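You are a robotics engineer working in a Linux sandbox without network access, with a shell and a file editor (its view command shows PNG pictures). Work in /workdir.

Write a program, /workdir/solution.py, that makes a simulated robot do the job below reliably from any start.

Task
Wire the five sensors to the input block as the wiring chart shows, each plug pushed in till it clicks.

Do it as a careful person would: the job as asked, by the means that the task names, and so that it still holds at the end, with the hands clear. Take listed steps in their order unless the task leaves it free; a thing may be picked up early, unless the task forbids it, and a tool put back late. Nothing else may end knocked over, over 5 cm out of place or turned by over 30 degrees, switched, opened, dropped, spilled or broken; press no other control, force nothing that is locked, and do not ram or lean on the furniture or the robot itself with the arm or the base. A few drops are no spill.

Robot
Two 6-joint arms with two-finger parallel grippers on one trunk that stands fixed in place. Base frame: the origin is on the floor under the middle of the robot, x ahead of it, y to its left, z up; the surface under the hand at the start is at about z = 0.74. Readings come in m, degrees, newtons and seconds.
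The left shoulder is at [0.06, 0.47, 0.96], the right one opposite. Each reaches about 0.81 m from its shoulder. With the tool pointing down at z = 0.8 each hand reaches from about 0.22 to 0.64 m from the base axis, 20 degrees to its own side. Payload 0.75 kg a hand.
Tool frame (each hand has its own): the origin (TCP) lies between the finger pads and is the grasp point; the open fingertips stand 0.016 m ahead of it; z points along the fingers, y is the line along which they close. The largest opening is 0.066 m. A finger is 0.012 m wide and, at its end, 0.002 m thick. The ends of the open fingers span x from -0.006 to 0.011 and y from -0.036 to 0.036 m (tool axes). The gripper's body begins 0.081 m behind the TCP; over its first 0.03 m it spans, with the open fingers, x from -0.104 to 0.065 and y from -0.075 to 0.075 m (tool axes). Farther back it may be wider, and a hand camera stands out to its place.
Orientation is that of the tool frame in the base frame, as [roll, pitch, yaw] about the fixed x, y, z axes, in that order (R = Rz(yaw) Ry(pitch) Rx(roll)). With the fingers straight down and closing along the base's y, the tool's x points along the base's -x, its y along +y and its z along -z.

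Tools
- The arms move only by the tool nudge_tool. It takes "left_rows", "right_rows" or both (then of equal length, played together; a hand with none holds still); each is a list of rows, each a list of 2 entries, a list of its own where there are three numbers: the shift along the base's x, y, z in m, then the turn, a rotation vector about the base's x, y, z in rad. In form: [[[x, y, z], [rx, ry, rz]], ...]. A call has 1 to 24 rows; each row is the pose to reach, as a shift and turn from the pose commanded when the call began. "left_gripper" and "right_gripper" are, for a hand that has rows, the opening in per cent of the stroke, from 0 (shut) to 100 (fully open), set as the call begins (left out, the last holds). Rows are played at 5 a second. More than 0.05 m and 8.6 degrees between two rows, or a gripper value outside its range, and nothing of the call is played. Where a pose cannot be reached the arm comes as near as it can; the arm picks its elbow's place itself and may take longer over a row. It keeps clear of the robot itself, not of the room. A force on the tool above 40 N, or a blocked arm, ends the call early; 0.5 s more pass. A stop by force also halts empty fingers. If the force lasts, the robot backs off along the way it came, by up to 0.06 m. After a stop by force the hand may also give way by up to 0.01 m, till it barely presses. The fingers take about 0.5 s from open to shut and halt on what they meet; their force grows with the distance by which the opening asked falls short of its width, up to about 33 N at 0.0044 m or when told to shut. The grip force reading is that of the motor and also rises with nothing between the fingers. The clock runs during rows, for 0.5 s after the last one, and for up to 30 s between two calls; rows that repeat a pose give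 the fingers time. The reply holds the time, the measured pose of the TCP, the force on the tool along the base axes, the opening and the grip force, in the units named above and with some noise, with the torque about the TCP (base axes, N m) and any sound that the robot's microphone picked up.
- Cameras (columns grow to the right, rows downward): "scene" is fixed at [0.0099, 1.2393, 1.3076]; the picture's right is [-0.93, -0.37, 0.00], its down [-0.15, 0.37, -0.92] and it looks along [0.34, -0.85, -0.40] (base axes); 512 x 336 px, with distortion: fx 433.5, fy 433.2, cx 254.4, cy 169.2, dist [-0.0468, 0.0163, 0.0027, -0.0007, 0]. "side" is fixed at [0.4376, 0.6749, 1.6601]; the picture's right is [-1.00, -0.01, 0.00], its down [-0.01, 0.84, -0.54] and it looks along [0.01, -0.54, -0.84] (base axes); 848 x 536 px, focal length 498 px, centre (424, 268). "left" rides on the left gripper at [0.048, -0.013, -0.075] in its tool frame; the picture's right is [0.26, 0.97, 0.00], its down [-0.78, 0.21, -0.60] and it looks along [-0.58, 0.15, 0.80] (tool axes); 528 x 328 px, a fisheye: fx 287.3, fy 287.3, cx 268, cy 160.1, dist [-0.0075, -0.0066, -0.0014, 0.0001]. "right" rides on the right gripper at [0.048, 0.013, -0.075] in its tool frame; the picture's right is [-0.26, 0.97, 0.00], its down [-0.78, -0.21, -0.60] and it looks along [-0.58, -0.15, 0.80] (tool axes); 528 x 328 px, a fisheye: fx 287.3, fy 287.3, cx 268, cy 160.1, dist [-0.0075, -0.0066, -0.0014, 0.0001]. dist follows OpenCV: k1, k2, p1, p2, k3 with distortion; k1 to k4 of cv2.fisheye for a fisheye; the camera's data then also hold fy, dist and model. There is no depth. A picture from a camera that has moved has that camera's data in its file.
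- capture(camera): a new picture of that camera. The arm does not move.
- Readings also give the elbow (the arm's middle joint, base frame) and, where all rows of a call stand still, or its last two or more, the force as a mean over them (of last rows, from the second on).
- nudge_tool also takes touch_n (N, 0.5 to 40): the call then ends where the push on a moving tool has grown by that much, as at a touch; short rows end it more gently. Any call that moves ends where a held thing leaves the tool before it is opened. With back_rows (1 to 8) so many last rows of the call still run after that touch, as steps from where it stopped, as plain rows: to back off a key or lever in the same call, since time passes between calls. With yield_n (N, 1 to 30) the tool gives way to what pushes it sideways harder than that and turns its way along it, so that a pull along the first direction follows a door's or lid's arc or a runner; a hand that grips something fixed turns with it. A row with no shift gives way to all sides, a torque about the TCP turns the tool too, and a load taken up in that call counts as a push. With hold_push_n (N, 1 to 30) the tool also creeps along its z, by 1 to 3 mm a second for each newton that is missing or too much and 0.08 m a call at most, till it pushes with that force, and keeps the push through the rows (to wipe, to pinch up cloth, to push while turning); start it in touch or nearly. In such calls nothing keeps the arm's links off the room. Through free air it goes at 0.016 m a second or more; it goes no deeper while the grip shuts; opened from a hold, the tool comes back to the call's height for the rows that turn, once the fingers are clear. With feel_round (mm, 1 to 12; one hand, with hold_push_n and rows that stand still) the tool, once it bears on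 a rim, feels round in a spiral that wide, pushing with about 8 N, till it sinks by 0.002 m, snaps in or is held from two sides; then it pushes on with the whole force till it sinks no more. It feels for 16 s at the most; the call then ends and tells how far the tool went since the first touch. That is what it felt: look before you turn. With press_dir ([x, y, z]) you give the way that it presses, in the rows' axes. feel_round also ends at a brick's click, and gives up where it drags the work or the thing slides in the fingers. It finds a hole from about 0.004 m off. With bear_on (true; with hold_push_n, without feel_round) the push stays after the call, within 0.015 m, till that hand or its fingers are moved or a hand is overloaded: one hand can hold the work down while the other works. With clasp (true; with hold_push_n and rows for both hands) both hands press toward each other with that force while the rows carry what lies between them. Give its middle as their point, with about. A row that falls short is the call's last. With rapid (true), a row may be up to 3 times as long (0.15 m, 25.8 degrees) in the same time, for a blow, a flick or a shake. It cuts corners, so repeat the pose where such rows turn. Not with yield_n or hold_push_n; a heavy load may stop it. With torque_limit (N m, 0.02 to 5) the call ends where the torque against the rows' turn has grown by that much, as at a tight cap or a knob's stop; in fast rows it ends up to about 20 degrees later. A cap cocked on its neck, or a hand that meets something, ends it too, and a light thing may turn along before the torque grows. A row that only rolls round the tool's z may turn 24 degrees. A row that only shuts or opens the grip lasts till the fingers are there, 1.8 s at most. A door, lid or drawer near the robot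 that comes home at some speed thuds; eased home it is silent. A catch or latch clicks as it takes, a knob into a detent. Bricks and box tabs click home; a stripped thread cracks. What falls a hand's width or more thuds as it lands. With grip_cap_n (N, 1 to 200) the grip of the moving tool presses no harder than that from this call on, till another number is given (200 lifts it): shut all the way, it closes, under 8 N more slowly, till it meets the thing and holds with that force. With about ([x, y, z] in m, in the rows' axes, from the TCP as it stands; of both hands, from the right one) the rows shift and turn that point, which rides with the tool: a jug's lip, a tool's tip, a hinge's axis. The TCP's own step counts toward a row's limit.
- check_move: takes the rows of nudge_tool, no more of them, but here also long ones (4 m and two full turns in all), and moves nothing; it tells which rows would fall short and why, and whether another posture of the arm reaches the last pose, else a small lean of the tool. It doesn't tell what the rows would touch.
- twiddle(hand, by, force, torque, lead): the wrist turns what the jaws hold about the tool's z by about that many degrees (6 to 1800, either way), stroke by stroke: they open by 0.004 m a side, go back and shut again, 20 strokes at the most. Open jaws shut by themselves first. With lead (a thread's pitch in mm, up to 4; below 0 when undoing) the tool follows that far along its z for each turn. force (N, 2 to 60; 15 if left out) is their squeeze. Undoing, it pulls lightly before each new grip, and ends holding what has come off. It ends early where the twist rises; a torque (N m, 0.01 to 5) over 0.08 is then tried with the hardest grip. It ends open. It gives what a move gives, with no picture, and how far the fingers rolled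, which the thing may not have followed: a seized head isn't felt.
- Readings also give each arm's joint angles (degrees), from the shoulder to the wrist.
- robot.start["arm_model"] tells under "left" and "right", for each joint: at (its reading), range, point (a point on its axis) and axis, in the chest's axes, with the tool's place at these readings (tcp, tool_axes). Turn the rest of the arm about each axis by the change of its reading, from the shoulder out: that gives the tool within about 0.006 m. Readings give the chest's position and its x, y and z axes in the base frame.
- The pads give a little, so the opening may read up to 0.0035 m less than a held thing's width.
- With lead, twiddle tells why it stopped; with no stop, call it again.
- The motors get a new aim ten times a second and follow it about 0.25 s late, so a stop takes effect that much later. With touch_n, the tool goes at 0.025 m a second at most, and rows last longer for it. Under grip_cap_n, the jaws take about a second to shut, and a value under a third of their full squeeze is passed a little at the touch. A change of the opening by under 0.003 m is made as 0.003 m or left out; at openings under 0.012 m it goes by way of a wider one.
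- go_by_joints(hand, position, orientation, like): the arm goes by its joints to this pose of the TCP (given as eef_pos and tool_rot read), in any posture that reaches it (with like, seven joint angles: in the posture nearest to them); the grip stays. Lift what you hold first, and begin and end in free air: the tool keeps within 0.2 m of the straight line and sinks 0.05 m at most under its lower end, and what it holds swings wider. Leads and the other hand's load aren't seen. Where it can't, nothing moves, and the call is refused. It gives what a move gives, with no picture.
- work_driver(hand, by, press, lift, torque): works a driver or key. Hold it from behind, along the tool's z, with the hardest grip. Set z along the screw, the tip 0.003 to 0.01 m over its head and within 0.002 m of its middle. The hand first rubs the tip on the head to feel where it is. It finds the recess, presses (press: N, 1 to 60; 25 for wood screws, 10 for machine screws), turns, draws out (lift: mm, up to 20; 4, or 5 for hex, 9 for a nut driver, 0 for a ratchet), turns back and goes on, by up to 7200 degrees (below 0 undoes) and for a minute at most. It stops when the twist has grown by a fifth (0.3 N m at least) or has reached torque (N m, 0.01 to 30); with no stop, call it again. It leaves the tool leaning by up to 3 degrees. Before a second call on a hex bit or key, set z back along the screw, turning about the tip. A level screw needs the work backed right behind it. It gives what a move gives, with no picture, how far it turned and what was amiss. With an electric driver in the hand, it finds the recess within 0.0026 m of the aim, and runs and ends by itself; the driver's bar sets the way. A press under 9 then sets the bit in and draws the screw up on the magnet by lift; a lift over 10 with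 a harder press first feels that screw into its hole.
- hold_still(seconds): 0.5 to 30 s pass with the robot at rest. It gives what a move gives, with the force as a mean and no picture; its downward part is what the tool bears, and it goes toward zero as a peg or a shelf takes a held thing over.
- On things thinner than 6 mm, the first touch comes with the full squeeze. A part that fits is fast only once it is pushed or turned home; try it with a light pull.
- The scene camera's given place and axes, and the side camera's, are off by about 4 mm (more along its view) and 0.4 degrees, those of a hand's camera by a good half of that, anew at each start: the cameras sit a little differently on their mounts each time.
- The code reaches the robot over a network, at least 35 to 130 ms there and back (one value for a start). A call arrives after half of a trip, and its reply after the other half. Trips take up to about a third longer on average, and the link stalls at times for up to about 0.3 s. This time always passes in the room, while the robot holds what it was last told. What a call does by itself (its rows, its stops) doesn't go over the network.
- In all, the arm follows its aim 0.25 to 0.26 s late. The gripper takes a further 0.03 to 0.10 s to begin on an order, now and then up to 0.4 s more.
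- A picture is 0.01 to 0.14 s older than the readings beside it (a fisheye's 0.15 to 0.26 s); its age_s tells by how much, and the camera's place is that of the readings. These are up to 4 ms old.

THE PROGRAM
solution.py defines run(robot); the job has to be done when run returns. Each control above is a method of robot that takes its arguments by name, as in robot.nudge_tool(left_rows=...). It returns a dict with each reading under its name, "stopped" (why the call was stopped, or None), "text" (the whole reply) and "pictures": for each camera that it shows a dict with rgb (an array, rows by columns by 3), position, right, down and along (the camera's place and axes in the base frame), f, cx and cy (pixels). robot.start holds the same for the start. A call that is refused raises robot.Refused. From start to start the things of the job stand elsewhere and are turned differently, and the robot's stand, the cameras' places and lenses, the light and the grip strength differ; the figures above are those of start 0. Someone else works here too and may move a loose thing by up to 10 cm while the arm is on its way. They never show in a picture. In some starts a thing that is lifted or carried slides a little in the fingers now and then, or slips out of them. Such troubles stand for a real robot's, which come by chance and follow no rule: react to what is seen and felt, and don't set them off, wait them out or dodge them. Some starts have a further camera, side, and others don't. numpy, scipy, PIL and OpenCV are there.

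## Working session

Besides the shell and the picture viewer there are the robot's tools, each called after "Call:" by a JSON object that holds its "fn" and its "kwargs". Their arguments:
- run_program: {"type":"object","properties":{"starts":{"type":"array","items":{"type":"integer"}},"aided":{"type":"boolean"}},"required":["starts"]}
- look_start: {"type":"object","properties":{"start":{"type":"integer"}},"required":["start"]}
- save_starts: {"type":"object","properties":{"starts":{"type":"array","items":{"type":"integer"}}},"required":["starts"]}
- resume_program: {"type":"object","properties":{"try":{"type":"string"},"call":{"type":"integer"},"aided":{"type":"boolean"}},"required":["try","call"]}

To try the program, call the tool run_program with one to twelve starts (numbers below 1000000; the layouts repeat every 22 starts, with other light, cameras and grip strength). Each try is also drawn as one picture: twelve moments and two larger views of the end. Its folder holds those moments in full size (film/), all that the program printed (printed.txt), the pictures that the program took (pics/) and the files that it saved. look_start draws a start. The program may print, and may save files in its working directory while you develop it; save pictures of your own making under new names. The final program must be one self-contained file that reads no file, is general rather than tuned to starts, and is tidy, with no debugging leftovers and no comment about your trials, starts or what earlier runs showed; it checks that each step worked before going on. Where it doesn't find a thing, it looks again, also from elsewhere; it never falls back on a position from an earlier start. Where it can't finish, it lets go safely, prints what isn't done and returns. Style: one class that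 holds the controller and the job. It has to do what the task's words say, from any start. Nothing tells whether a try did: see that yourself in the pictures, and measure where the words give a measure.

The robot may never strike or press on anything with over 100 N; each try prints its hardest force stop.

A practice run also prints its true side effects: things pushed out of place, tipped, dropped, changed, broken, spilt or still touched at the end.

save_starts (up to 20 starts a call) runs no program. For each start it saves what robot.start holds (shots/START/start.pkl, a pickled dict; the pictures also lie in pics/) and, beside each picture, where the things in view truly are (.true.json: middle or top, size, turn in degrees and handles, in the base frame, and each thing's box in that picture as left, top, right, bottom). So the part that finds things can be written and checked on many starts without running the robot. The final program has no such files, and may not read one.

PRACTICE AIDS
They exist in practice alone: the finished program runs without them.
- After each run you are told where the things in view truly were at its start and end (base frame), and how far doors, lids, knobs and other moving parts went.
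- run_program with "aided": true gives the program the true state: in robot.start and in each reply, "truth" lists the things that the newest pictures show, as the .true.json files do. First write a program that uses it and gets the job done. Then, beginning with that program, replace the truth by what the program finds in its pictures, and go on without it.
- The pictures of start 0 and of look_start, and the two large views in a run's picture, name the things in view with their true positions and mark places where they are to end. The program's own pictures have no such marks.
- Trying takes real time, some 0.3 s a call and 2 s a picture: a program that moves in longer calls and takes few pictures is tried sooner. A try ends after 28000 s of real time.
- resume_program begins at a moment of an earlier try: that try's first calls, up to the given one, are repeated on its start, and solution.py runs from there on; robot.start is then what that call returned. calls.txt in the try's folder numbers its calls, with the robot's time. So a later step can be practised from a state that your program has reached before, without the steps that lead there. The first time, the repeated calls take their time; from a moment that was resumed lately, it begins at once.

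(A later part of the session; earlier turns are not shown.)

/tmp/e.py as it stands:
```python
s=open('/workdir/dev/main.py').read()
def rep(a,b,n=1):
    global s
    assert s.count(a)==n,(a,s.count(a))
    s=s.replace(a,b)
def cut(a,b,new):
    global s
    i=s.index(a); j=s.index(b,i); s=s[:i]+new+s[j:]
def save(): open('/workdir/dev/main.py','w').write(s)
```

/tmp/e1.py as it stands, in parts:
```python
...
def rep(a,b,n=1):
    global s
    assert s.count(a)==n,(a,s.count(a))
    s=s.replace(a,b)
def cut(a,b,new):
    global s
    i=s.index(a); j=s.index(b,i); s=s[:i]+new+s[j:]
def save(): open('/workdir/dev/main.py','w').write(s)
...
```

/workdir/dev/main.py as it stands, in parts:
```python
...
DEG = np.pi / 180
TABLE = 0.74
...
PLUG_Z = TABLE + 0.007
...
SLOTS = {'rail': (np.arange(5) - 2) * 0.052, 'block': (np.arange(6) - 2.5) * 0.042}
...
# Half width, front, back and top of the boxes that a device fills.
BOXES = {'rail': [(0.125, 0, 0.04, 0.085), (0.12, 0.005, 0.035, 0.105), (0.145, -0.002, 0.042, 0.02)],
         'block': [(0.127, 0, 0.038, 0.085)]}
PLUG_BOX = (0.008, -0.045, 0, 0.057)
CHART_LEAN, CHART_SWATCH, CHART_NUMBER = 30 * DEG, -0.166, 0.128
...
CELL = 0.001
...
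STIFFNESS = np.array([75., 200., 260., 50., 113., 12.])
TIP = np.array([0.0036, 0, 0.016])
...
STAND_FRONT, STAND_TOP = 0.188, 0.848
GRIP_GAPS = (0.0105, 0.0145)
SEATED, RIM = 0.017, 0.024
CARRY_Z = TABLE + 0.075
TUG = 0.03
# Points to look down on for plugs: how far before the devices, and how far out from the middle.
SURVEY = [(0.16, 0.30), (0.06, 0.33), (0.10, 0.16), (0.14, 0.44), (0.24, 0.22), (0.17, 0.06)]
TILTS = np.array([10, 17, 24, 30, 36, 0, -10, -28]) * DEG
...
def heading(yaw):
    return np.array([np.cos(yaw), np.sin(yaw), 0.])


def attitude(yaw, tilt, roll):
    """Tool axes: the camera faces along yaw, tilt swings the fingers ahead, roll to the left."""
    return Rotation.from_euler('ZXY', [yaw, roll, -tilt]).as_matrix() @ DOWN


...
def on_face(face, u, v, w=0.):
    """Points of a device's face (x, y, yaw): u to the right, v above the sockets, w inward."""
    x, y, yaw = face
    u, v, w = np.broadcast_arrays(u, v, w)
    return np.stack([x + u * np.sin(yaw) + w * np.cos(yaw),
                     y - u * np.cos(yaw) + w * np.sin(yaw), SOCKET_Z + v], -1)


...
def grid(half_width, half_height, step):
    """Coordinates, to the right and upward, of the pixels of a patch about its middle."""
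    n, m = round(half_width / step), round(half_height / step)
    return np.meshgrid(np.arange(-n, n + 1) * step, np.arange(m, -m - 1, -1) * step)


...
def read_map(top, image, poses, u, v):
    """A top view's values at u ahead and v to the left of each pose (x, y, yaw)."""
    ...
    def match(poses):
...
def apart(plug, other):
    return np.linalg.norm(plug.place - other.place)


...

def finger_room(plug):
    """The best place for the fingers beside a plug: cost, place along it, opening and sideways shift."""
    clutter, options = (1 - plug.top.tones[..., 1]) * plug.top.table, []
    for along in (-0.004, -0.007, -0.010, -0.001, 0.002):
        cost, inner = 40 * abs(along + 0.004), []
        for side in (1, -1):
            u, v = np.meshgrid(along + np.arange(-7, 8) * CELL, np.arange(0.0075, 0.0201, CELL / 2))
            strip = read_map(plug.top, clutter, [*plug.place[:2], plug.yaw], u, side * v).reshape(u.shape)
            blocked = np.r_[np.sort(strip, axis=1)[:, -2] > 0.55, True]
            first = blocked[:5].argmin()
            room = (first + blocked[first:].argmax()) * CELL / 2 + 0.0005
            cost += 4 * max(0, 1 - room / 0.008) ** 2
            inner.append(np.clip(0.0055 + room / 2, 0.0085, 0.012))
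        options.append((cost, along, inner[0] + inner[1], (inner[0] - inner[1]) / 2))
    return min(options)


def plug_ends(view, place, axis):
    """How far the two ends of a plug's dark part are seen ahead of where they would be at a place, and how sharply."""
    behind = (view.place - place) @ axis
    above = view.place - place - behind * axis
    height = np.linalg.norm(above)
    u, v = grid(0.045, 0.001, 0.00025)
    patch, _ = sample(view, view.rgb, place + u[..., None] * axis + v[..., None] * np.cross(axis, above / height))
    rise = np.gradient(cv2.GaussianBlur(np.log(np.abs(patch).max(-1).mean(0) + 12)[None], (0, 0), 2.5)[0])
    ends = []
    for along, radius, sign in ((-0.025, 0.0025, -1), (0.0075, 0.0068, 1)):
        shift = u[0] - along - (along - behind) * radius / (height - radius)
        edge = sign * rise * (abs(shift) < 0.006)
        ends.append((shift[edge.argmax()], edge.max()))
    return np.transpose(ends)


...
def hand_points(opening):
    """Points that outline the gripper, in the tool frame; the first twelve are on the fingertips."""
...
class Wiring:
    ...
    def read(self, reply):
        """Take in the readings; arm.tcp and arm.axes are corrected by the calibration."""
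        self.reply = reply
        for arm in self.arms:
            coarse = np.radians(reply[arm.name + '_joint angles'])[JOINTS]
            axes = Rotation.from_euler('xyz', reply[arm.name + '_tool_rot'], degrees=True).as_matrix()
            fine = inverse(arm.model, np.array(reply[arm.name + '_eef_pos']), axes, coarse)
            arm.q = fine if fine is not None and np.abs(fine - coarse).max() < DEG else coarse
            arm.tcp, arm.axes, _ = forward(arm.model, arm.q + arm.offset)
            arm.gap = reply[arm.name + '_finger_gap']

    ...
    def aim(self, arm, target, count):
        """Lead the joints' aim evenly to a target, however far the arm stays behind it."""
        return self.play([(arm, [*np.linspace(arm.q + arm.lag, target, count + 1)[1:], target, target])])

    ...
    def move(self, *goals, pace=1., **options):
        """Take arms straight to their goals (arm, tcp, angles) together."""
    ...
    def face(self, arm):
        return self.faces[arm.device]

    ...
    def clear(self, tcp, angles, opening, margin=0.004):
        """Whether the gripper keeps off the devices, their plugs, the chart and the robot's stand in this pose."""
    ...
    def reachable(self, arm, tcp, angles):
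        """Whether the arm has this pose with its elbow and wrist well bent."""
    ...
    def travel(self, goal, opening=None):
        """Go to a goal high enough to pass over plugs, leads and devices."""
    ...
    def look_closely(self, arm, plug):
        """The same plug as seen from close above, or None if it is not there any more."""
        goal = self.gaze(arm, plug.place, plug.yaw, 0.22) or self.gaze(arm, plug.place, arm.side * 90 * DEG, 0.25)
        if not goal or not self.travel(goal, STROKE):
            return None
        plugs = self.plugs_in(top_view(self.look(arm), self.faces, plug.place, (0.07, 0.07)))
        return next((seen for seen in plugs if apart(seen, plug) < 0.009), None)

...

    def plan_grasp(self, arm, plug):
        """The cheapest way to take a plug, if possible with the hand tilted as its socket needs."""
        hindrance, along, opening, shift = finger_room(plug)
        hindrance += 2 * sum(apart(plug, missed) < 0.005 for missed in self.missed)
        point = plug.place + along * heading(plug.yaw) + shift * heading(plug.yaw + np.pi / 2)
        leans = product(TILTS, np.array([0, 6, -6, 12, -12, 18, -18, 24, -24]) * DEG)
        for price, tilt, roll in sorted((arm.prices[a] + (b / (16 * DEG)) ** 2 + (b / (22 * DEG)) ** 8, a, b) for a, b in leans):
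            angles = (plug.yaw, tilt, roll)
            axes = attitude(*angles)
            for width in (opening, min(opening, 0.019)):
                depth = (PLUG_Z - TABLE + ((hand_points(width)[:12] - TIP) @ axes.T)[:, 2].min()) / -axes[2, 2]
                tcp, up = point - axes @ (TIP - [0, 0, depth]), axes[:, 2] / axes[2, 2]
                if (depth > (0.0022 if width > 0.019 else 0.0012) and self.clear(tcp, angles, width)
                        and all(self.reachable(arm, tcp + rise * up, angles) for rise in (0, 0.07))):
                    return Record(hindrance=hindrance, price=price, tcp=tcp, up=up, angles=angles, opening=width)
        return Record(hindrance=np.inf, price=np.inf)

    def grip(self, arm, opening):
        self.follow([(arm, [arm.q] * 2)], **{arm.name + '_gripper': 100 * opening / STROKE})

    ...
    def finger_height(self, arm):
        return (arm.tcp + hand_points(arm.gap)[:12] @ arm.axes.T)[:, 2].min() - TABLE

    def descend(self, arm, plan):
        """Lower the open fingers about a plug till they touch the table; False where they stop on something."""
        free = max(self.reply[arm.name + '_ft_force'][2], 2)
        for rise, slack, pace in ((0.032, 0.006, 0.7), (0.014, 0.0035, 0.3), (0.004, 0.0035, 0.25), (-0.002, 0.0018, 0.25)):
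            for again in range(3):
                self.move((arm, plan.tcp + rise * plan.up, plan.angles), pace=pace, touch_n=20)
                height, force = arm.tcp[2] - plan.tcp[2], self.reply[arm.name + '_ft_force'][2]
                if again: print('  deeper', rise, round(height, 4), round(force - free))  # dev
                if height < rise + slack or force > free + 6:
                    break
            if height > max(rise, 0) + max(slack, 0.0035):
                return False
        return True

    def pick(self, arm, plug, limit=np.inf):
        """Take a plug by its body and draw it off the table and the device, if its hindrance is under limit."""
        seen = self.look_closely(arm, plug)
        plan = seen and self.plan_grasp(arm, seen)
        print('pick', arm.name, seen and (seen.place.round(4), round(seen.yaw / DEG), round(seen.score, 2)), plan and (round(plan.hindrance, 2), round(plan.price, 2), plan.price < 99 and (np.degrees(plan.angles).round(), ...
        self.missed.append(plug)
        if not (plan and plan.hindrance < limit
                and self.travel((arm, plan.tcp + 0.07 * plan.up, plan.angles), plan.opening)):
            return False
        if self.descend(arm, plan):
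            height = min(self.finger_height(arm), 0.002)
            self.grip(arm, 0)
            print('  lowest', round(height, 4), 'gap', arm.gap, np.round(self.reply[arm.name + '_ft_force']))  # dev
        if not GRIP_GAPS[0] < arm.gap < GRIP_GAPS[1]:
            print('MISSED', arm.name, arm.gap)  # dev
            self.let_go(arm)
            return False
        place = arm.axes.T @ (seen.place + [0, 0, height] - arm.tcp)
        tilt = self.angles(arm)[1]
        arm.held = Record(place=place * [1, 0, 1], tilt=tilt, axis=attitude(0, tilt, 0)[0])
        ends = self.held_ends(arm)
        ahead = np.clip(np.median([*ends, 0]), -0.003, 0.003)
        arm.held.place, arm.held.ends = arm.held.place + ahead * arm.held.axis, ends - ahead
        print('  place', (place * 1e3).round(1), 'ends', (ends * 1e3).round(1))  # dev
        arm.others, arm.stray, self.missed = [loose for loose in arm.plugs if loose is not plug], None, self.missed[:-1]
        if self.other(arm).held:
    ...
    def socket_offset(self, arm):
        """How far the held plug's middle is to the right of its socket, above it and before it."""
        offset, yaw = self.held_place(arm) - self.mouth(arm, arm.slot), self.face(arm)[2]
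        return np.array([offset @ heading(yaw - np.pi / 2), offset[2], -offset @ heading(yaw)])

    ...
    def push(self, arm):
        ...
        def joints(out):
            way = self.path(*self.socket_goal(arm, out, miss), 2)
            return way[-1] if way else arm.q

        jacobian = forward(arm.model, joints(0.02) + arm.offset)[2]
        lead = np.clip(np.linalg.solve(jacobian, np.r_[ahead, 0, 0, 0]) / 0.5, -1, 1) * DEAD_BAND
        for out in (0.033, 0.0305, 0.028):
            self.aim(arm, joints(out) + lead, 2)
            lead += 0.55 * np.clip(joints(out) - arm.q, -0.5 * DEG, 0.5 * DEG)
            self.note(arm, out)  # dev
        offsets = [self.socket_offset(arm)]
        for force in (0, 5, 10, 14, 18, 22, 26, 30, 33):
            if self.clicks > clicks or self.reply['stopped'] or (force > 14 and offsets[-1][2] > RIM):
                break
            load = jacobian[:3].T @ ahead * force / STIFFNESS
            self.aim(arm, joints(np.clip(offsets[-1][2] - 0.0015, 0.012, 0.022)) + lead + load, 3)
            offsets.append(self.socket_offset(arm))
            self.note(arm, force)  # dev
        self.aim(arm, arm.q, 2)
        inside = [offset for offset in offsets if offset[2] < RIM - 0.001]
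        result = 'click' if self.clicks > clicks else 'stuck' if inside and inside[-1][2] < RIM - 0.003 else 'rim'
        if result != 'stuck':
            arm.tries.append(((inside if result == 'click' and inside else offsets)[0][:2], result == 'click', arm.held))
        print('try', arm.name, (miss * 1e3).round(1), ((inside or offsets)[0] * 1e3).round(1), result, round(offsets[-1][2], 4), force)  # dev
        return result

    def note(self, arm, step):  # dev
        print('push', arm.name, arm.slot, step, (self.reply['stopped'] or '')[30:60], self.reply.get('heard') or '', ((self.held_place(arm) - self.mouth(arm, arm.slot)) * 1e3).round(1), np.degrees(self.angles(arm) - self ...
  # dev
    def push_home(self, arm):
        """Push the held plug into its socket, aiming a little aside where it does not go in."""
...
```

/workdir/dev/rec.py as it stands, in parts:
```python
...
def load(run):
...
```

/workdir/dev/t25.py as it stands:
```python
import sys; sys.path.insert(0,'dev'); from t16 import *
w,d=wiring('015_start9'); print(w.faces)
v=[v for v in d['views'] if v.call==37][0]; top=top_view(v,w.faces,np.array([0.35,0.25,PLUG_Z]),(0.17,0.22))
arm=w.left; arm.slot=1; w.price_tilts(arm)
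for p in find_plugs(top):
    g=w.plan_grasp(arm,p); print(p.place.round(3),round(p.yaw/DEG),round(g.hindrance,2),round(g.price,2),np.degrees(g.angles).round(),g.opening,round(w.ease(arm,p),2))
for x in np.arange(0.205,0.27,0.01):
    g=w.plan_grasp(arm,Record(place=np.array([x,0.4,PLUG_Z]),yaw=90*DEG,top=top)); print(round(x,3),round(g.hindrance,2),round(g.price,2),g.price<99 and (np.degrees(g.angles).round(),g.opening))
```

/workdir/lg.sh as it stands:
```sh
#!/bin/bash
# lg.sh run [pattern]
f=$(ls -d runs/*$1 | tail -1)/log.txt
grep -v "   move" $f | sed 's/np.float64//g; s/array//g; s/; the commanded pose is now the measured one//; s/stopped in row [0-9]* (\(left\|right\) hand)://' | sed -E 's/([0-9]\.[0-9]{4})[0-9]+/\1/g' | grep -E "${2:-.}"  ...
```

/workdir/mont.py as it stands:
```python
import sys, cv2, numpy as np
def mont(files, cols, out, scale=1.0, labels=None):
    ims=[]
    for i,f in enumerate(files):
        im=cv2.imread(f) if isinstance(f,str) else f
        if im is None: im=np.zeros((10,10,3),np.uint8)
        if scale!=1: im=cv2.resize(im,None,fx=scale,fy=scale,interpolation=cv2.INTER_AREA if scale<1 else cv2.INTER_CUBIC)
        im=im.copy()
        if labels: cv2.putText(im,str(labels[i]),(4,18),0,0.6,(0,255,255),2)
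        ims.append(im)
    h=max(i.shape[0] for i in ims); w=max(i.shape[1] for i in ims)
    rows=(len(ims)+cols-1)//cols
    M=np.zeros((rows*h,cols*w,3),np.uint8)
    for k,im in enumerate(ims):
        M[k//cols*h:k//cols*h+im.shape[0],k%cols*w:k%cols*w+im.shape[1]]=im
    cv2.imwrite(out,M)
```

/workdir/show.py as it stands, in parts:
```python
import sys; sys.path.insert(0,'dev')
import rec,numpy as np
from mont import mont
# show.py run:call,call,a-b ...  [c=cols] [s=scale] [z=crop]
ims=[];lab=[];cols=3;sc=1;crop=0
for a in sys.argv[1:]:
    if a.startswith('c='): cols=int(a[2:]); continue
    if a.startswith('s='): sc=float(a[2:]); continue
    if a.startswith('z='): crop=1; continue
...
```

```bash
cd /workdir && python3 show.py 019_start56:246-248,255,336,343,365,410,420,423,495,502,509 c=4 s=0.75; ./lg.sh 019_start64 "push right" 150 | sed -n 10,36p
```

```text
[172] push right 1 0.0305   [-32.5  -1.4  -1.2] [-0.  -0.2  0.1] [-10. -10.   2.]
[173] push right 1 0.028   [-29.4  -1.9  -2.5] [-0.  -0.4 -0.3] [-11. -11.   1.]
[174] push right 1 0   [-24.4  -0.2  -2.5] [ 0.  -0.4 -0.3] [-14. -12.   1.]
[175] push right 1 5   [-24.7   1.7  -4.8] [ 0.6 -0.1 -0.1] [2. 8. 3.]
[176] push right 1 10   [-24.6   2.   -4.8] [ 0.9 -0.1 -0.2] [-5.  6.  1.]
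[177] push right 1 14   [-24.6   2.4  -5. ] [ 0.9 -0.  -0.2] [-18.  -4.  -2.]
[182] push right 1 0.033   [-33.   -0.3   0.3] [ 0.2 -0.3  0.2] [-12. -11.   0.]
[183] push right 1 0.0305   [-30.7   0.8  -0.2] [ 0.2 -0.3 -0.2] [-10. -10.   2.]
[184] push right 1 0.028   [-28.    2.2   1.3] [-0.1 -0.1 -0.1] [-5. -5.  2.]
[185] push right 1 0   [-24.4   3.3   1.8] [ 0.1 -0.2  0.2] [-7. -3.  2.]
[186] push right 1 5   [-24.6   4.4   1.5] [ 0.3 -0.2 -0. ] [-15.  -9.   2.]
[187] push right 1 10   [-24.2   5.1   0.9] [ 0.3 -0.1 -0. ] [-24. -13.   1.]
[188] push right 1 14   [-24.3   5.5   0.8] [ 0.2 -0.1 -0. ] [-16.  -0.   4.]
[193] push right 1 0.033   [-33.8   0.6  -0.2] [ 0.   0.1 -0. ] [-11. -11.   1.]
[194] push right 1 0.0305   [-29.7  -0.1  -0.6] [ 0.   0.1 -0. ] [-11. -11.   1.]
[195] push right 1 0.028   [-28.5  -0.1  -0.2] [ 0.  -0.1 -0. ] [-11. -11.   2.]
[196] push right 1 0   [-23.4  -0.5  -0.2] [-0.1 -0.3 -0.2] [-14. -13.   3.]
[197] push right 1 5   [-22.   -0.2  -0.1] [-0.3 -0.4  0.3] [-2.  2.  2.]
[198] push right 1 10   [-20.5  -0.   -0.2] [0.2 0.1 0.1] [-10.  -0.   0.]
[199] push right 1 14   [-19.    0.2  -0.2] [ 0.6  0.1 -0.1] [-27. -13.  -0.]
[200] push right 1 18  snap [-15.    0.5  -0.2] [ 0.4  0.3 -0.1] [-20.  -3.   1.]
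[268] push right 2 0.033   [-33.3   1.3   1.7] [-0.   0.1  0.1] [-11. -10.   1.]
[269] push right 2 0.0305   [-31.4   0.8   1.1] [-0.   0.1  0. ] [-11.  -9.   1.]
[270] push right 2 0.028   [-27.7   1.    0.3] [ 0.   0.1 -0.1] [-12. -10.   1.]
[271] push right 2 0   [-23.1  -0.4  -0.3] [-0.  -0.2 -0.2] [-16. -13.   2.]
[272] push right 2 5   [-21.4  -0.2  -1.3] [0.1 0.  0.1] [-6. -2.  2.]
[273] push right 2 10   [-20.5   0.4  -1.1] [ 0.  -0.1 -0. ] [-14.  -3.   1.]
```

View /workdir/v/a.png

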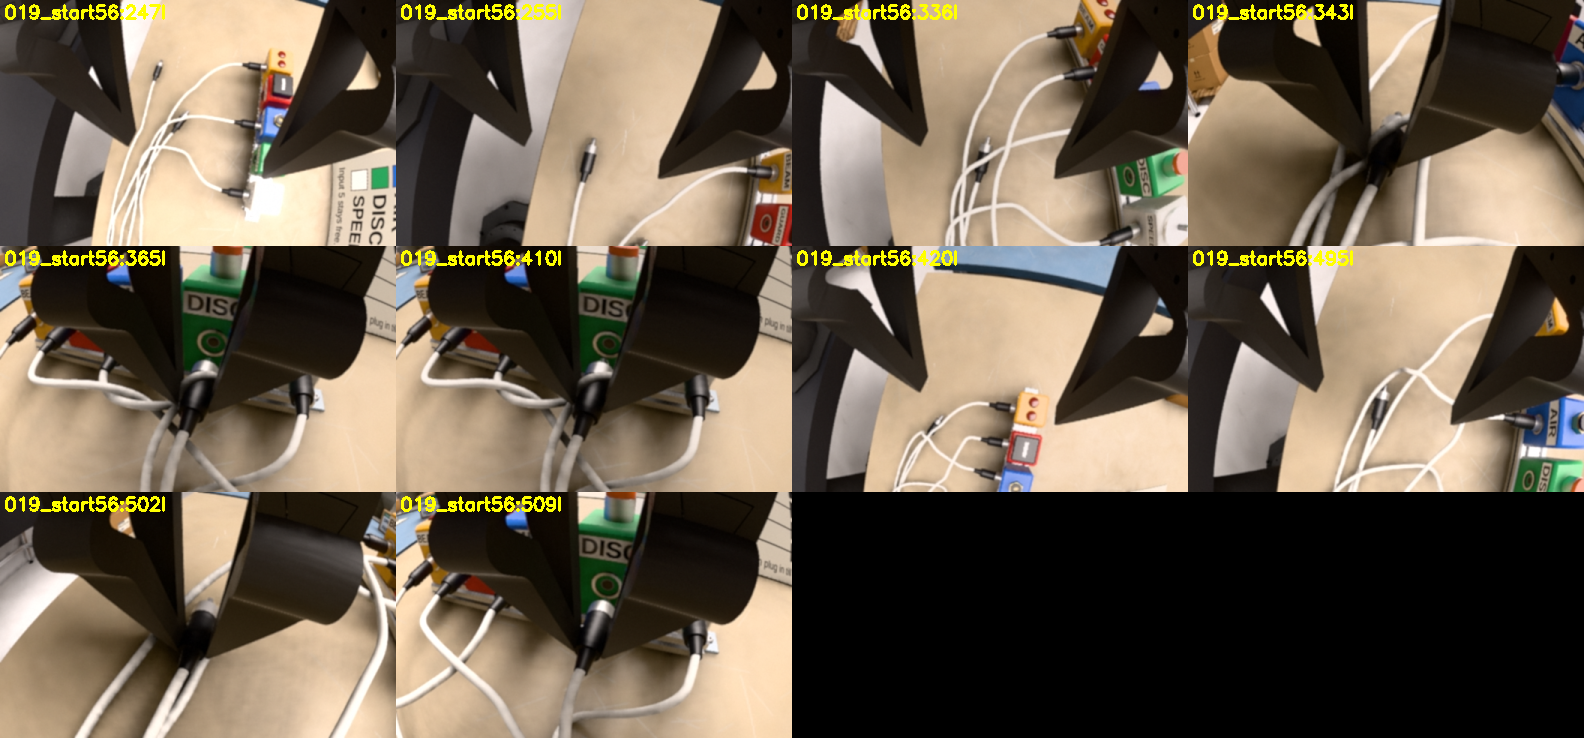

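```bash
cd /workdir && ./lg.sh 019_start56 "=====|survey left|pick" 200 | head -24; for r in runs/01[789]_*; do grep -h "lowest" $r/log.txt | awk -v r=${r#runs/} '{printf "%s ", $5} END {print r}'; done | awk '{m=0;n=1; for(i=1;i<NF;i++){if($i>m)m=$i; if($i<n)n=$i}; printf "%s %s-%s; ", $NF,n,m}'; python3 show.py 019_start56:36-44 c=3 s=1
```

```text
[35] ===== AIR 1
[43] survey left [(0.459, 0.398, 90, (0.89)), (0.37, 0.516, 90, (0.89)), (0.421, 0.405, 86, (0.89)), (0.317, 0.454, 92, (0.89)), (0.388, 0.363, 79, (0.83))]
[45] pick left (([0.4588, 0.3985, 0.747 ]), 91, (0.93)) (0.0, (0.57), (([ 91.,  10., -12.]), (0.024)))
[61] pick right (([ 0.4347, -0.2579,  0.747 ]), -93, (0.94)) (0.0, (0.0), (([-93.,  17.,   0.]), (0.024)))
[99] ===== BEAM 2
[107] survey left [(0.369, 0.515, 90, (0.88)), (0.316, 0.453, 92, (0.88)), (0.421, 0.405, 86, (0.88)), (0.388, 0.362, 79, (0.83))]
[109] pick left (([0.4201, 0.4052, 0.747 ]), 86, (0.92)) (0.0, (0.0), (([86., 10.,  0.]), (0.024)))
[124] pick right (([ 0.3633, -0.2484,  0.747 ]), -96, (0.94)) (0.0, (0.0), (([-96.,  10.,   0.]), (0.024)))
[159] ===== SPEED 3
[175] survey left [(0.317, 0.455, 92, (0.89)), (0.37, 0.517, 90, (0.89)), (0.389, 0.363, 75, (0.74))]
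[177] pick right (([ 0.3525, -0.1657,  0.747 ]), -89, (0.94)) (0.0, (0.0), (([-89.,  10.,   0.]), (0.024)))
[198] survey left [(0.317, 0.455, 92, (0.89)), (0.37, 0.491, 90, (0.89)), (0.389, 0.362, 76, (0.75))]
[200] pick left (([0.37  , 0.4892, 0.747 ]), 90, (0.91)) (0.0, (0.0), (([90., 10.,  0.]), (0.024)))
[237] ===== GUARD 4
[253] survey left [(0.317, 0.453, 90, (0.88)), (0.388, 0.359, 68, (0.75)), (0.492, 0.261, 175, (0.65))]
[255] pick left (([0.3165, 0.4513, 0.747 ]), 89, (0.92)) (0.0, (0.0), (([89., 10.,  0.]), (0.024)))
[280] pick right (([ 0.31  , -0.1333,  0.747 ]), -87, (0.88)) ((1.24), (0.0), (([-87.,  10.,   0.]), (0.0205)))
[318] ===== DISC 6
[334] survey left [(0.388, 0.358, 68, (0.71)), (0.491, 0.262, 175, (0.66))]
[336] pick left (([0.3873, 0.3584, 0.747 ]), 68, (0.74)) ((3.52), (0.0), (([68., 10.,  0.]), (0.0187)))
[351] pick right (([ 0.3289, -0.2879,  0.747 ]), -92, (0.95)) (0.0, (0.0), (([-92.,  10.,   0.]), (0.024)))
[428] survey left [(0.492, 0.261, 175, (0.66))]
[443] survey left [(0.491, 0.261, 174, (0.65))]
[456] survey left [(0.492, 0.261, 175, (0.66))]
017_start0 0.0118-0.0126; 017_start21 0.0118-0.0124; 017_start5 0.0118-0.0125; 017_start6 0.0118-0.0126; 018_start14 0.0121-0.0125; 018_start18 0.0118-0.0126; 018_start2 0.0118-0.0125; 018_start3 0.0116-0.0127; 018_start4 0.0117-0.0126; 018_start7 0.0122-0.0126; 019_start52 0.0118-0.0125; 019_start54 0.0118-0.0126; 019_start55 0.0118-0.0126; 019_start56 0.0118-0.014; 019_start59 0.0117-0.0126; 019_start60 0.0118-0.0126; 019_start61 0.0118-0.0125; 019_start63 0.012-0.0127; 019_start64 0.0118-0.0125; 
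```

View /workdir/v/a.png

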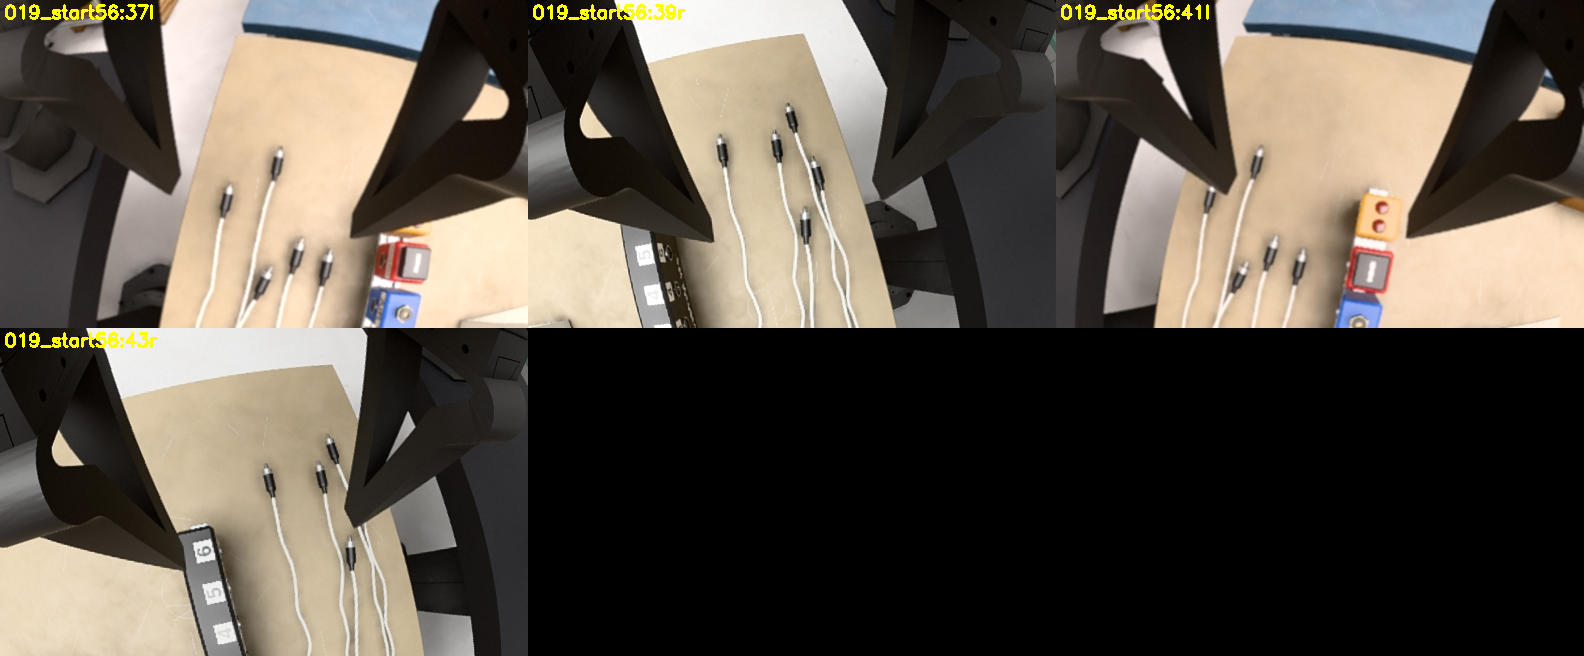

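```bash
cd /workdir && cat > dev/t26.py <<'EOF'
import re,glob,sys,numpy as np
rows=[]
for f in sorted(sum((glob.glob(f'runs/{p}_*/log.txt') for p in sys.argv[1:]),[])):
    cur=[]
    for l in open(f):
        l=l.replace('np.float64','')
        m=re.match(r'\[(\d+)\] push (\w+) (\d) ([\d.]+) .*?\[([^\]]*)\]',l)
        if m: cur.append((float(m[4]),np.array(m[5].split(),float)))
        m=re.match(r'\[(\d+)\] try (\w+) \[([^\]]*)\] \[([^\]]*)\] (\w+)',l)
        if m:
            miss=np.array(m[3].split(),float); lat=lambda p: np.array([-p[1],p[2]])
            appr=[lat(p)-miss for s,p in cur if 0<s<1]; first=[lat(p)-miss for s,p in cur if s==0]
            rows.append((f[5:-8],int(m[1]),m[2],m[5],miss,appr,first[0] if first else np.zeros(2),[p for s,p in cur if s==0])); cur=[]
for res in ('click','rim'):
    R=[r for r in rows if r[3]==res]
    print(res,len(R),'approach err pct50/90/max',[np.percentile([np.linalg.norm(r[5][k]) for r in R],[50,90,100]).round(1).tolist() for k in (0,1,-1)],'first',np.percentile([np.linalg.norm(r[6]) for r in R],[50,90,100]).round(1))
for r in rows:
    if r[3]!='click': print(r[:4],r[4],[a.round(1).tolist() for a in r[5]],r[6].round(1),r[7][0][0])
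for arm in('left','right'):
    P=np.array([r[6]+r[4] for r in rows if r[3]=='click' and r[2]==arm]); print(arm,P.mean(0).round(2),P.std(0).round(2))
EOF
python3 dev/t26.py 017 018 019
```

```text
click 190 approach err pct50/90/max [[0.8, 1.6, 2.5], [0.8, 1.5, 2.3], [0.7, 1.4, 2.7]] first [0.7 1.4 2.9]
rim 14 approach err pct50/90/max [[1.0, 1.7, 1.8], [0.9, 1.5, 1.8], [1.2, 2.2, 2.8]] first [2.3 3.6 4. ]
('017_start0', 176, 'right', 'rim') [-0.2 -0.2] [[-1.1, 0.2], [-0.3, -0.9], [0.8, -1.2]] [-0.3 -2.4] -25.2
('017_start5', 226, 'left', 'rim') [ 0.2 -0.8] [[-0.1, 0.0], [1.0, -0.1], [0.3, 0.0]] [ 2.  -1.7] -26.5
('018_start3', 338, 'right', 'rim') [ 0.2 -0.2] [[1.2, 0.3], [0.8, 0.0], [1.0, 0.0]] [ 0.9 -1.1] -24.6
('018_start4', 149, 'left', 'rim') [0. 0.] [[0.3, 0.5], [0.5, 0.1], [0.7, -1.5]] [ 1.4 -1.9] -26.5
('019_start56', 374, 'left', 'rim') [0.2 0. ] [[1.5, -1.0], [1.1, -0.5], [1.2, -0.6]] [ 1.8 -2.8] -27.1
('019_start56', 385, 'left', 'rim') [0.2 0.5] [[0.5, -1.7], [-0.2, -0.3], [0.2, -0.1]] [ 0.3 -1.7] -26.4
('019_start56', 396, 'left', 'rim') [1.  0.5] [[-0.7, -1.3], [-0.5, -0.6], [-0.9, -0.4]] [ 0.  -2.2] -26.3
('019_start56', 407, 'left', 'rim') [1.2 0.2] [[-0.4, -0.8], [-0.2, -0.7], [0.1, -0.4]] [ 0.7 -2. ] -26.5
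('019_start56', 518, 'left', 'rim') [0.8 0.2] [[0.9, -0.6], [0.3, -0.1], [1.2, -0.4]] [ 2.7 -2.9] -27.3
('019_start59', 236, 'left', 'rim') [ 0.  -0.5] [[0.3, -0.4], [1.0, 0.1], [1.3, 0.1]] [ 1.5 -0.5] -25.8
('019_start59', 247, 'left', 'rim') [-0.8 -0.5] [[0.6, 0.3], [1.8, -0.3], [1.1, -0.5]] [ 0.6 -0.8] -25.9
('019_start64', 178, 'right', 'rim') [ 0.  -0.5] [[1.0, 0.7], [1.4, -0.7], [1.9, -2.0]] [ 0.2 -2. ] -24.4
('019_start64', 189, 'right', 'rim') [-0.2 -0.2] [[0.5, 0.5], [-0.6, 0.0], [-2.0, 1.5]] [-3.1  2. ] -24.4
('019_start64', 251, 'left', 'rim') [ 0.  -0.8] [[0.6, 0.2], [0.5, -1.1], [0.3, -0.4]] [ 1.5 -1.9] -25.8
left [ 0.26 -0.39] [0.72 0.62]
right [-0.1  -0.41] [0.52 0.64]
```

```bash
cd /workdir && cat > dev/t27.py <<'EOF'
import re,glob,sys,pickle,numpy as np
out={'left':[], 'right':[]}
for f in sorted(sum((glob.glob(f'runs/{p}_*/log.txt') for p in sys.argv[1:]),[])):
    d=pickle.load(open(f[:-7]+'rec.pkl','rb')); cur=[]
    for l in open(f):
        l=l.replace('np.float64','')
        m=re.match(r'\[(\d+)\] push (\w+) (\d) ([\d.]+) .*?\[([^\]]*)\]',l)
        if m:
            r=d['log'][int(m[1])-1][2]; p=np.array(r[m[2]+'_eef_pos'])
            t=min((t for t in r['truth'] if t['name']=='sensor plug'),key=lambda t:np.linalg.norm(t['centre']-p))
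            cur.append((float(m[4]),np.array(m[5].split(),float),np.array(t['centre']),t['tilt'],np.mean(t['foot_top_z'])))
        m=re.match(r'\[(\d+)\] try (\w+) \[([^\]]*)\] \[([^\]]*)\] (\w+)',l)
        if m:
            a=cur[2]; b=cur[-1]
            if m[5]=='click': out[m[2]].append([a[1][1],a[1][2],(a[2][1]-b[2][1])*1e3,(a[2][2]+a[4])*500-789,a[3]-90,(b[2][2]+b[4])*500-789,b[3]-90,a[1][0]-(a[2][0]-b[2][0])*1e3])
            cur=[]
for k,v in out.items():
    v=np.array(v); print(k,len(v),'believed y,z | true dy, z, tilt | seated z, tilt | x'); print(v.mean(0).round(2),v.std(0).round(2)); print(np.polyfit(v[:,6],v[:,5],1).round(2))
    print('err y',(v[:,2]-v[:,0]).mean().round(2),(v[:,2]-v[:,0]).std().round(2),'err z',(v[:,3]-v[:,1]).mean().round(2),(v[:,3]-v[:,1]).std().round(2))
EOF
python3 dev/t27.py 017 018
```

```text
left 50 believed y,z | true dy, z, tilt | seated z, tilt | x
[ -0.08  -0.38  -0.12  -0.39   0.16   0.34   1.78 -16.64] [0.67 0.58 0.59 0.98 0.67 0.5  1.24 0.96]
[-0.38  1.02]
err y -0.04 0.62 err z -0.01 0.68
right 50 believed y,z | true dy, z, tilt | seated z, tilt | x
[ -0.18  -0.21   0.28   0.35   0.12   0.54   1.44 -15.46] [0.54 0.78 0.75 0.96 0.52 0.47 1.27 0.91]
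[-0.35  1.04]
err y 0.46 0.59 err z 0.56 0.5
```

```bash
cd /workdir && cat > dev/t28.py <<'EOF'
import re,glob,sys,pickle,numpy as np
out={'left':[], 'right':[]}
for f in sorted(sum((glob.glob(f'runs/{p}_*/log.txt') for p in sys.argv[1:]),[])):
    d=pickle.load(open(f[:-7]+'rec.pkl','rb')); cur=[]; pick={}; n0={k:len(v) for k,v in out.items()}
    for l in open(f):
        l=l.replace('np.float64','')
        m=re.match(r'\[(\d+)\] pick (\w+)',l)
        if m: arm=m[2]
        m=re.match(r'\[(\d+)\]\s+lowest ([-\d.]+)',l)
        if m:
            i=int(m[1]); F=[d['log'][j-1][2][arm+'_ft_force'][2] for j in (i-2,i-1,i)]
            pick[arm]=[float(m[2])*1e3,F[1]-F[0],F[2]-F[0]]
        m=re.match(r'\[(\d+)\] push (\w+) (\d) ([\d.]+) .*?\[([^\]]*)\]',l)
        if m:
            r=d['log'][int(m[1])-1][2]; p=np.array(r[m[2]+'_eef_pos'])
            t=min((t for t in r['truth'] if t['name']=='sensor plug'),key=lambda t:np.linalg.norm(t['centre']-p))
            cur.append((np.array(m[5].split(),float),(t['centre'][2]+np.mean(t['foot_top_z']))*500-790+0.4*(t['tilt']-90)))
        m=re.match(r'\[(\d+)\] try (\w+) ',l)
        if m:
            out[m[2]].append(pick[m[2]]+[np.mean([z-p[2] for p,z in cur[:3]])]); cur=[]
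    print(f[5:-8],[(np.array(v[n0[k]:])[:,[0,3]].mean(0).round(1).tolist()) for k,v in out.items()])
for k,v in out.items():
    v=np.array(v); print(k,'height, dF last, dF closed, tip err',v.mean(0).round(2),v.std(0).round(2),np.corrcoef(v.T)[3].round(2))
    for lo,hi in((-9,2),(2,5),(5,9),(9,40)):
        s=(v[:,2]>=lo)&(v[:,2]<hi); print('  dF closed',lo,hi,s.sum(),v[s].mean(0).round(2) if s.any() else '')
EOF
python3 dev/t28.py 017 018
```

```text
017_start0 [[-0.7, -0.8], [-0.8, -0.7]]
017_start21 [[-0.2, -1.3], [-0.7, -0.4]]
017_start5 [[-0.5, -1.4], [-1.1, -0.3]]
017_start6 [[-1.1, -1.0], [-1.1, 0.0]]
018_start14 [[-0.6, -1.0], [-1.1, -0.1]]
018_start18 [[-0.2, -0.8], [-0.4, -0.8]]
018_start2 [[-1.0, -0.4], [-0.6, -0.2]]
018_start3 [[-1.0, 0.0], [-0.6, -0.8]]
018_start4 [[0.4, -2.0], [-0.7, -0.5]]
018_start7 [[-1.1, -0.5], [-0.8, -0.5]]
left height, dF last, dF closed, tip err [-0.59  6.91  7.8  -0.95] [0.51 3.24 4.66 0.72] [-0.58 -0.18 -0.15  1.  ]
  dF closed -9 2 4 [-0.6   3.   -0.4  -0.85]
  dF closed 2 5 14 [-0.81  5.1   3.14 -0.8 ]
  dF closed 5 9 10 [-0.51  7.05  7.59 -0.93]
  dF closed 9 40 24 [-0.49  8.55 11.98 -1.06]
right height, dF last, dF closed, tip err [-0.79  5.41  7.29 -0.44] [0.32 2.52 3.3  0.46] [-0.48 -0.11 -0.31  1.  ]
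  dF closed -9 2 1 [-0.6   2.1   1.2   0.02]
  dF closed 2 5 13 [-0.9   3.72  3.42 -0.32]
  dF closed 5 9 21 [-0.87  4.98  7.19 -0.34]
  dF closed 9 40 17 [-0.62  7.43 10.74 -0.68]
```

```bash
cd /workdir && cat >> dev/t28.py <<'EOF'
for k,v in out.items():
    v=np.array(v); print(k,'err+height',(v[:,3]+v[:,0]).mean().round(2),(v[:,3]+v[:,0]).std().round(2),'half',(v[:,3]+0.5*v[:,0]).std().round(2))
EOF
python3 dev/t28.py 017 018 | tail -2; grep -n "SOCKET_Z" dev/main.py | cut -c1-140
```

```text
left err+height -1.54 0.59 half 0.61
right err+height -1.23 0.41 half 0.41
15:SOCKET_Z = TABLE + 0.0485
114:                     y - u * np.cos(yaw) + w * np.sin(yaw), SOCKET_Z + v], -1)
119:    return on_face(foot, u, TABLE - SOCKET_Z + v * np.cos(CHART_LEAN), v * np.sin(CHART_LEAN))
229:                middle = view.place + ray * (SOCKET_Z - view.place[2]) / ray[2]
332:    return on_face(face, *np.meshgrid(u, TABLE - SOCKET_Z + np.array([0, top]), [front, back])).reshape(-1, 3)
```

```bash
cd /workdir && cp dev/main.py dev/main_v5.py && cat /tmp/e.py - > /tmp/e1.py <<'EOF'
rep("SOCKET_Z = TABLE + 0.0485","SOCKET_Z = TABLE + 0.05")
rep('''BOXES = {'rail': [(0.125, 0, 0.04, 0.085), (0.12, 0.005, 0.035, 0.105), (0.145, -0.002, 0.042, 0.02)],
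         'block': [(0.127, 0, 0.038, 0.085)]}
PLUG_BOX = (0.008, -0.045, 0, 0.057)''','''BOXES = {'rail': [(0.125, 0, 0.04, 0.0865), (0.12, 0.005, 0.035, 0.1065), (0.145, -0.002, 0.042, 0.021)],
         'block': [(0.127, 0, 0.038, 0.0865)]}
PLUG_BOX = (0.008, -0.045, 0, 0.0585)''')
rep("GRIP_GAPS = (0.0105, 0.0145)","GRIP_GAPS = (0.0105, 0.0133)")
cut('''def finger_room(plug):''','''def plug_ends''','''def clutter_at(plug, u, v):
    """Whether something lies on the table at u ahead of a plug's middle and v to its left."""
    clutter = (1 - plug.top.tones[..., 1]) * plug.top.table
    return read_map(plug.top, clutter, [*plug.place[:2], plug.yaw], u, v).reshape(u.shape)


def straddling(plug):
    """The best place to lower the open fingers beside a plug."""
    options = []
    for along in (-0.004, -0.007, -0.010, -0.001, 0.002):
        cost, inner = 40 * abs(along + 0.004), []
        for side in (1, -1):
            u, v = np.meshgrid(along + np.arange(-7, 8) * CELL, np.arange(0.0075, 0.0201, CELL / 2))
            blocked = np.r_[np.sort(clutter_at(plug, u, side * v), axis=1)[:, -2] > 0.55, True]
            first = blocked[:5].argmin()
            room = (first + blocked[first:].argmax()) * CELL / 2 + 0.0005
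            cost += 4 * max(0, 1 - room / 0.008) ** 2
            inner.append(np.clip(0.0055 + room / 2, 0.0085, 0.012))
        options.append(Record(cost=cost, along=along, shift=(inner[0] - inner[1]) / 2, opening=sum(inner), run=0))
    return min(options, key=lambda option: option.cost)


def raking(plug):
    """The best place to lower the shut fingers ahead of a plug's pin, whence they rake leads off it as they run back."""
    u, v = grid(0.007, 0.006, CELL)
    options = [Record(cost=RAKE + 15 * (run - 0.038) + 12 * np.mean(clutter_at(plug, u + run - 0.004, v) > 0.55),
                      along=-0.004, shift=0, opening=0.024, run=run) for run in np.arange(0.038, 0.065, 0.003)]
    return min(options, key=lambda option: option.cost)


''')
rep("TUG = 0.03\n","TUG = 0.03\nRAKE = -1\n")
rep('''        for arm in self.arms:
            taken = [on_face(self.face(arm), SLOTS[arm.device][slot], 0, -0.013) for slot in arm.filled]
''','''        for arm in self.arms:
            taken = [on_face(self.face(arm), SLOTS[arm.device][slot], 0, w) for slot in arm.filled for w in (-0.013, -0.03)]
''')
cut('''    def plan_grasp(self''','''    def grip(self''','''    def plan_grasp(self, arm, plug):
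        """The cheapest way to take a plug, if possible with the hand tilted as its socket needs."""
        leans = sorted((arm.prices[tilt] + (roll / (16 * DEG)) ** 2 + (roll / (22 * DEG)) ** 8, tilt, roll)
                       for tilt, roll in product(TILTS, np.array([0, 6, -6, 12, -12, 18, -18, 24, -24]) * DEG))
        for way in sorted((straddling(plug), raking(plug)), key=lambda way: way.cost):
            hindrance = way.cost + 2 * sum(apart(plug, missed) < 0.005 for missed in self.missed)
            point = plug.place + way.along * heading(plug.yaw) + way.shift * heading(plug.yaw + np.pi / 2)
            for (price, tilt, roll), width in product(leans, (way.opening, min(way.opening, 0.019))):
                angles, run = (plug.yaw, tilt, roll), way.run * heading(plug.yaw)
                axes = attitude(*angles)
                depth = (PLUG_Z - TABLE + ((hand_points(width)[:12] - TIP) @ axes.T)[:, 2].min()) / -axes[2, 2]
                tcp, up = point - axes @ (TIP - [0, 0, depth]), axes[:, 2] / axes[2, 2]
                if (depth > (0.0022 if width > 0.019 else 0.0012)
                        and all(self.clear(tcp + shift, angles, width) for shift in (0, run))
                        and all(self.reachable(arm, tcp + shift, angles) for shift in (0, run + 0.07 * up))):
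                    return Record(hindrance=hindrance, price=price, tcp=tcp, up=up, run=run, angles=angles, opening=width)
        return Record(hindrance=np.inf, price=np.inf)

''')
cut('''    def descend(self''','''        if not GRIP_GAPS[0] < arm.gap < GRIP_GAPS[1]:
            print('MISSED''','''    def descend(self, arm, plan):
        """Bring the open fingers down on the table about a plug; False where they stop on something."""
        free = max(self.reply[arm.name + '_ft_force'][2], 2)

        def lower(shift, rise, slack, pace):
            for again in range(3):
                self.move((arm, plan.tcp + shift + rise * plan.up, plan.angles), pace=pace, touch_n=20)
                height, force = arm.tcp[2] - plan.tcp[2], self.reply[arm.name + '_ft_force'][2]
                if again or plan.run.any(): print('  deeper', again, rise, ((arm.tcp - plan.tcp - shift) * 1e3).round(1), round(force - free), arm.gap)  # dev
                if height < rise + slack or force > free + 6:
                    break
            return height < rise + max(slack, 0.0055 - rise, 0.0035)

        if not all(lower(plan.run, *stage) for stage in ((0.033, 0.006, 0.7), (0.015, 0.0035, 0.3), (0.005, 0.0035, 0.25))):
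            return False
        if plan.run.any():
            lower(plan.run, 0.0015, 0.0015, 0.25)
            self.grip(arm, plan.opening)
            for part in (0.5, 0.1):
                lower(part * plan.run, 0.0015, 0.0015, 0.2)
        return lower(0, -0.0005, 0.0018, 0.25)

    def pick(self, arm, plug, limit=np.inf):
        """Take a plug by its body and draw it off the table and the device, if its hindrance is under limit."""
        seen = self.look_closely(arm, plug)
        plan = seen and self.plan_grasp(arm, seen)
        print('pick', arm.name, seen and (seen.place.round(4), round(seen.yaw / DEG), round(seen.score, 2)), plan and (round(plan.hindrance, 2), round(plan.price, 2), plan.price < 99 and (np.degrees(plan.angles).round(), plan.opening, round(np.linalg.norm(plan.run), 3))))  # dev
        self.missed.append(plug)
        if not (plan and plan.hindrance < limit and self.travel(
                (arm, plan.tcp + plan.run + 0.07 * plan.up, plan.angles), 0.002 if plan.run.any() else plan.opening)):
            return False
        if self.descend(arm, plan):
            height = self.finger_height(arm)  # dev
            self.grip(arm, 0)
            print('  lowest', round(height, 4), 'gap', arm.gap, np.round(self.reply[arm.name + '_ft_force']))  # dev
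''')
rep("place = arm.axes.T @ (seen.place + [0, 0, height] - arm.tcp)","place = arm.axes.T @ (seen.place - arm.tcp)")
cut('''        offsets = [self.socket_offset(arm)]
        for force in''','''        print('try', arm''','''        offsets = [self.socket_offset(arm)]

        def press(force):
            load = jacobian[:3].T @ ahead * force / STIFFNESS
            self.aim(arm, joints(np.clip(offsets[-1][2] - 0.0015, 0.012, 0.022)) + lead + load, 3)
            offsets.append(self.socket_offset(arm))
            self.note(arm, force)  # dev

        for force in (0, 5, 10, 14, 18, 22, 26, 30, 33):
            press(force)
            if self.clicks > clicks:
                press(np.clip(force, 14, 22))
                break
            if self.reply['stopped'] or (force >= 14 and offsets[-1][2] > RIM):
                break
        self.aim(arm, arm.q, 2)
        result = 'click' if self.clicks > clicks else 'stuck' if offsets[-1][2] < RIM - 0.003 else 'rim'
        if result != 'stuck':
            arm.tries.append((offsets[0][:2], result == 'click', arm.held))
''')
rep("((inside or offsets)[0] * 1e3)","(offsets[0] * 1e3)")
save()
EOF
python3 /tmp/e1.py && python3 dev/t25.py 2>&1 | tail -12
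```

```text
{'rail': array([ 0.46264382,  0.19600166, -0.00115344]), 'block': array([ 0.45710231, -0.25372496,  0.01024873])}
[0.265 0.272 0.747] 90 -1.0 0.0 [90. 10.  0.] 0.024 5.03
[0.334 0.318 0.747] 89 -1.0 0.0 [89. 10.  0.] 0.024 4.79
[0.353 0.218 0.747] 92 -1.0 0.0 [92. 10.  0.] 0.024 3.57
[0.219 0.201 0.747] 113 -1.0 1.47 [113.  10.  18.] 0.019 3.72
0.205 -1.0 4.26 (array([90., 10., 24.]), 0.019)
0.215 -1.0 1.47 (array([90., 10., 18.]), 0.019)
0.225 -1.0 0.57 (array([90., 10., 12.]), 0.024)
0.235 -1.0 0.57 (array([90., 10., 12.]), 0.024)
0.245 -1.0 0.57 (array([90., 10., 12.]), 0.024)
0.255 -1.0 0.14 (array([90., 10.,  6.]), 0.024)
0.265 -1.0 0.0 (array([90., 10.,  0.]), 0.024)
```

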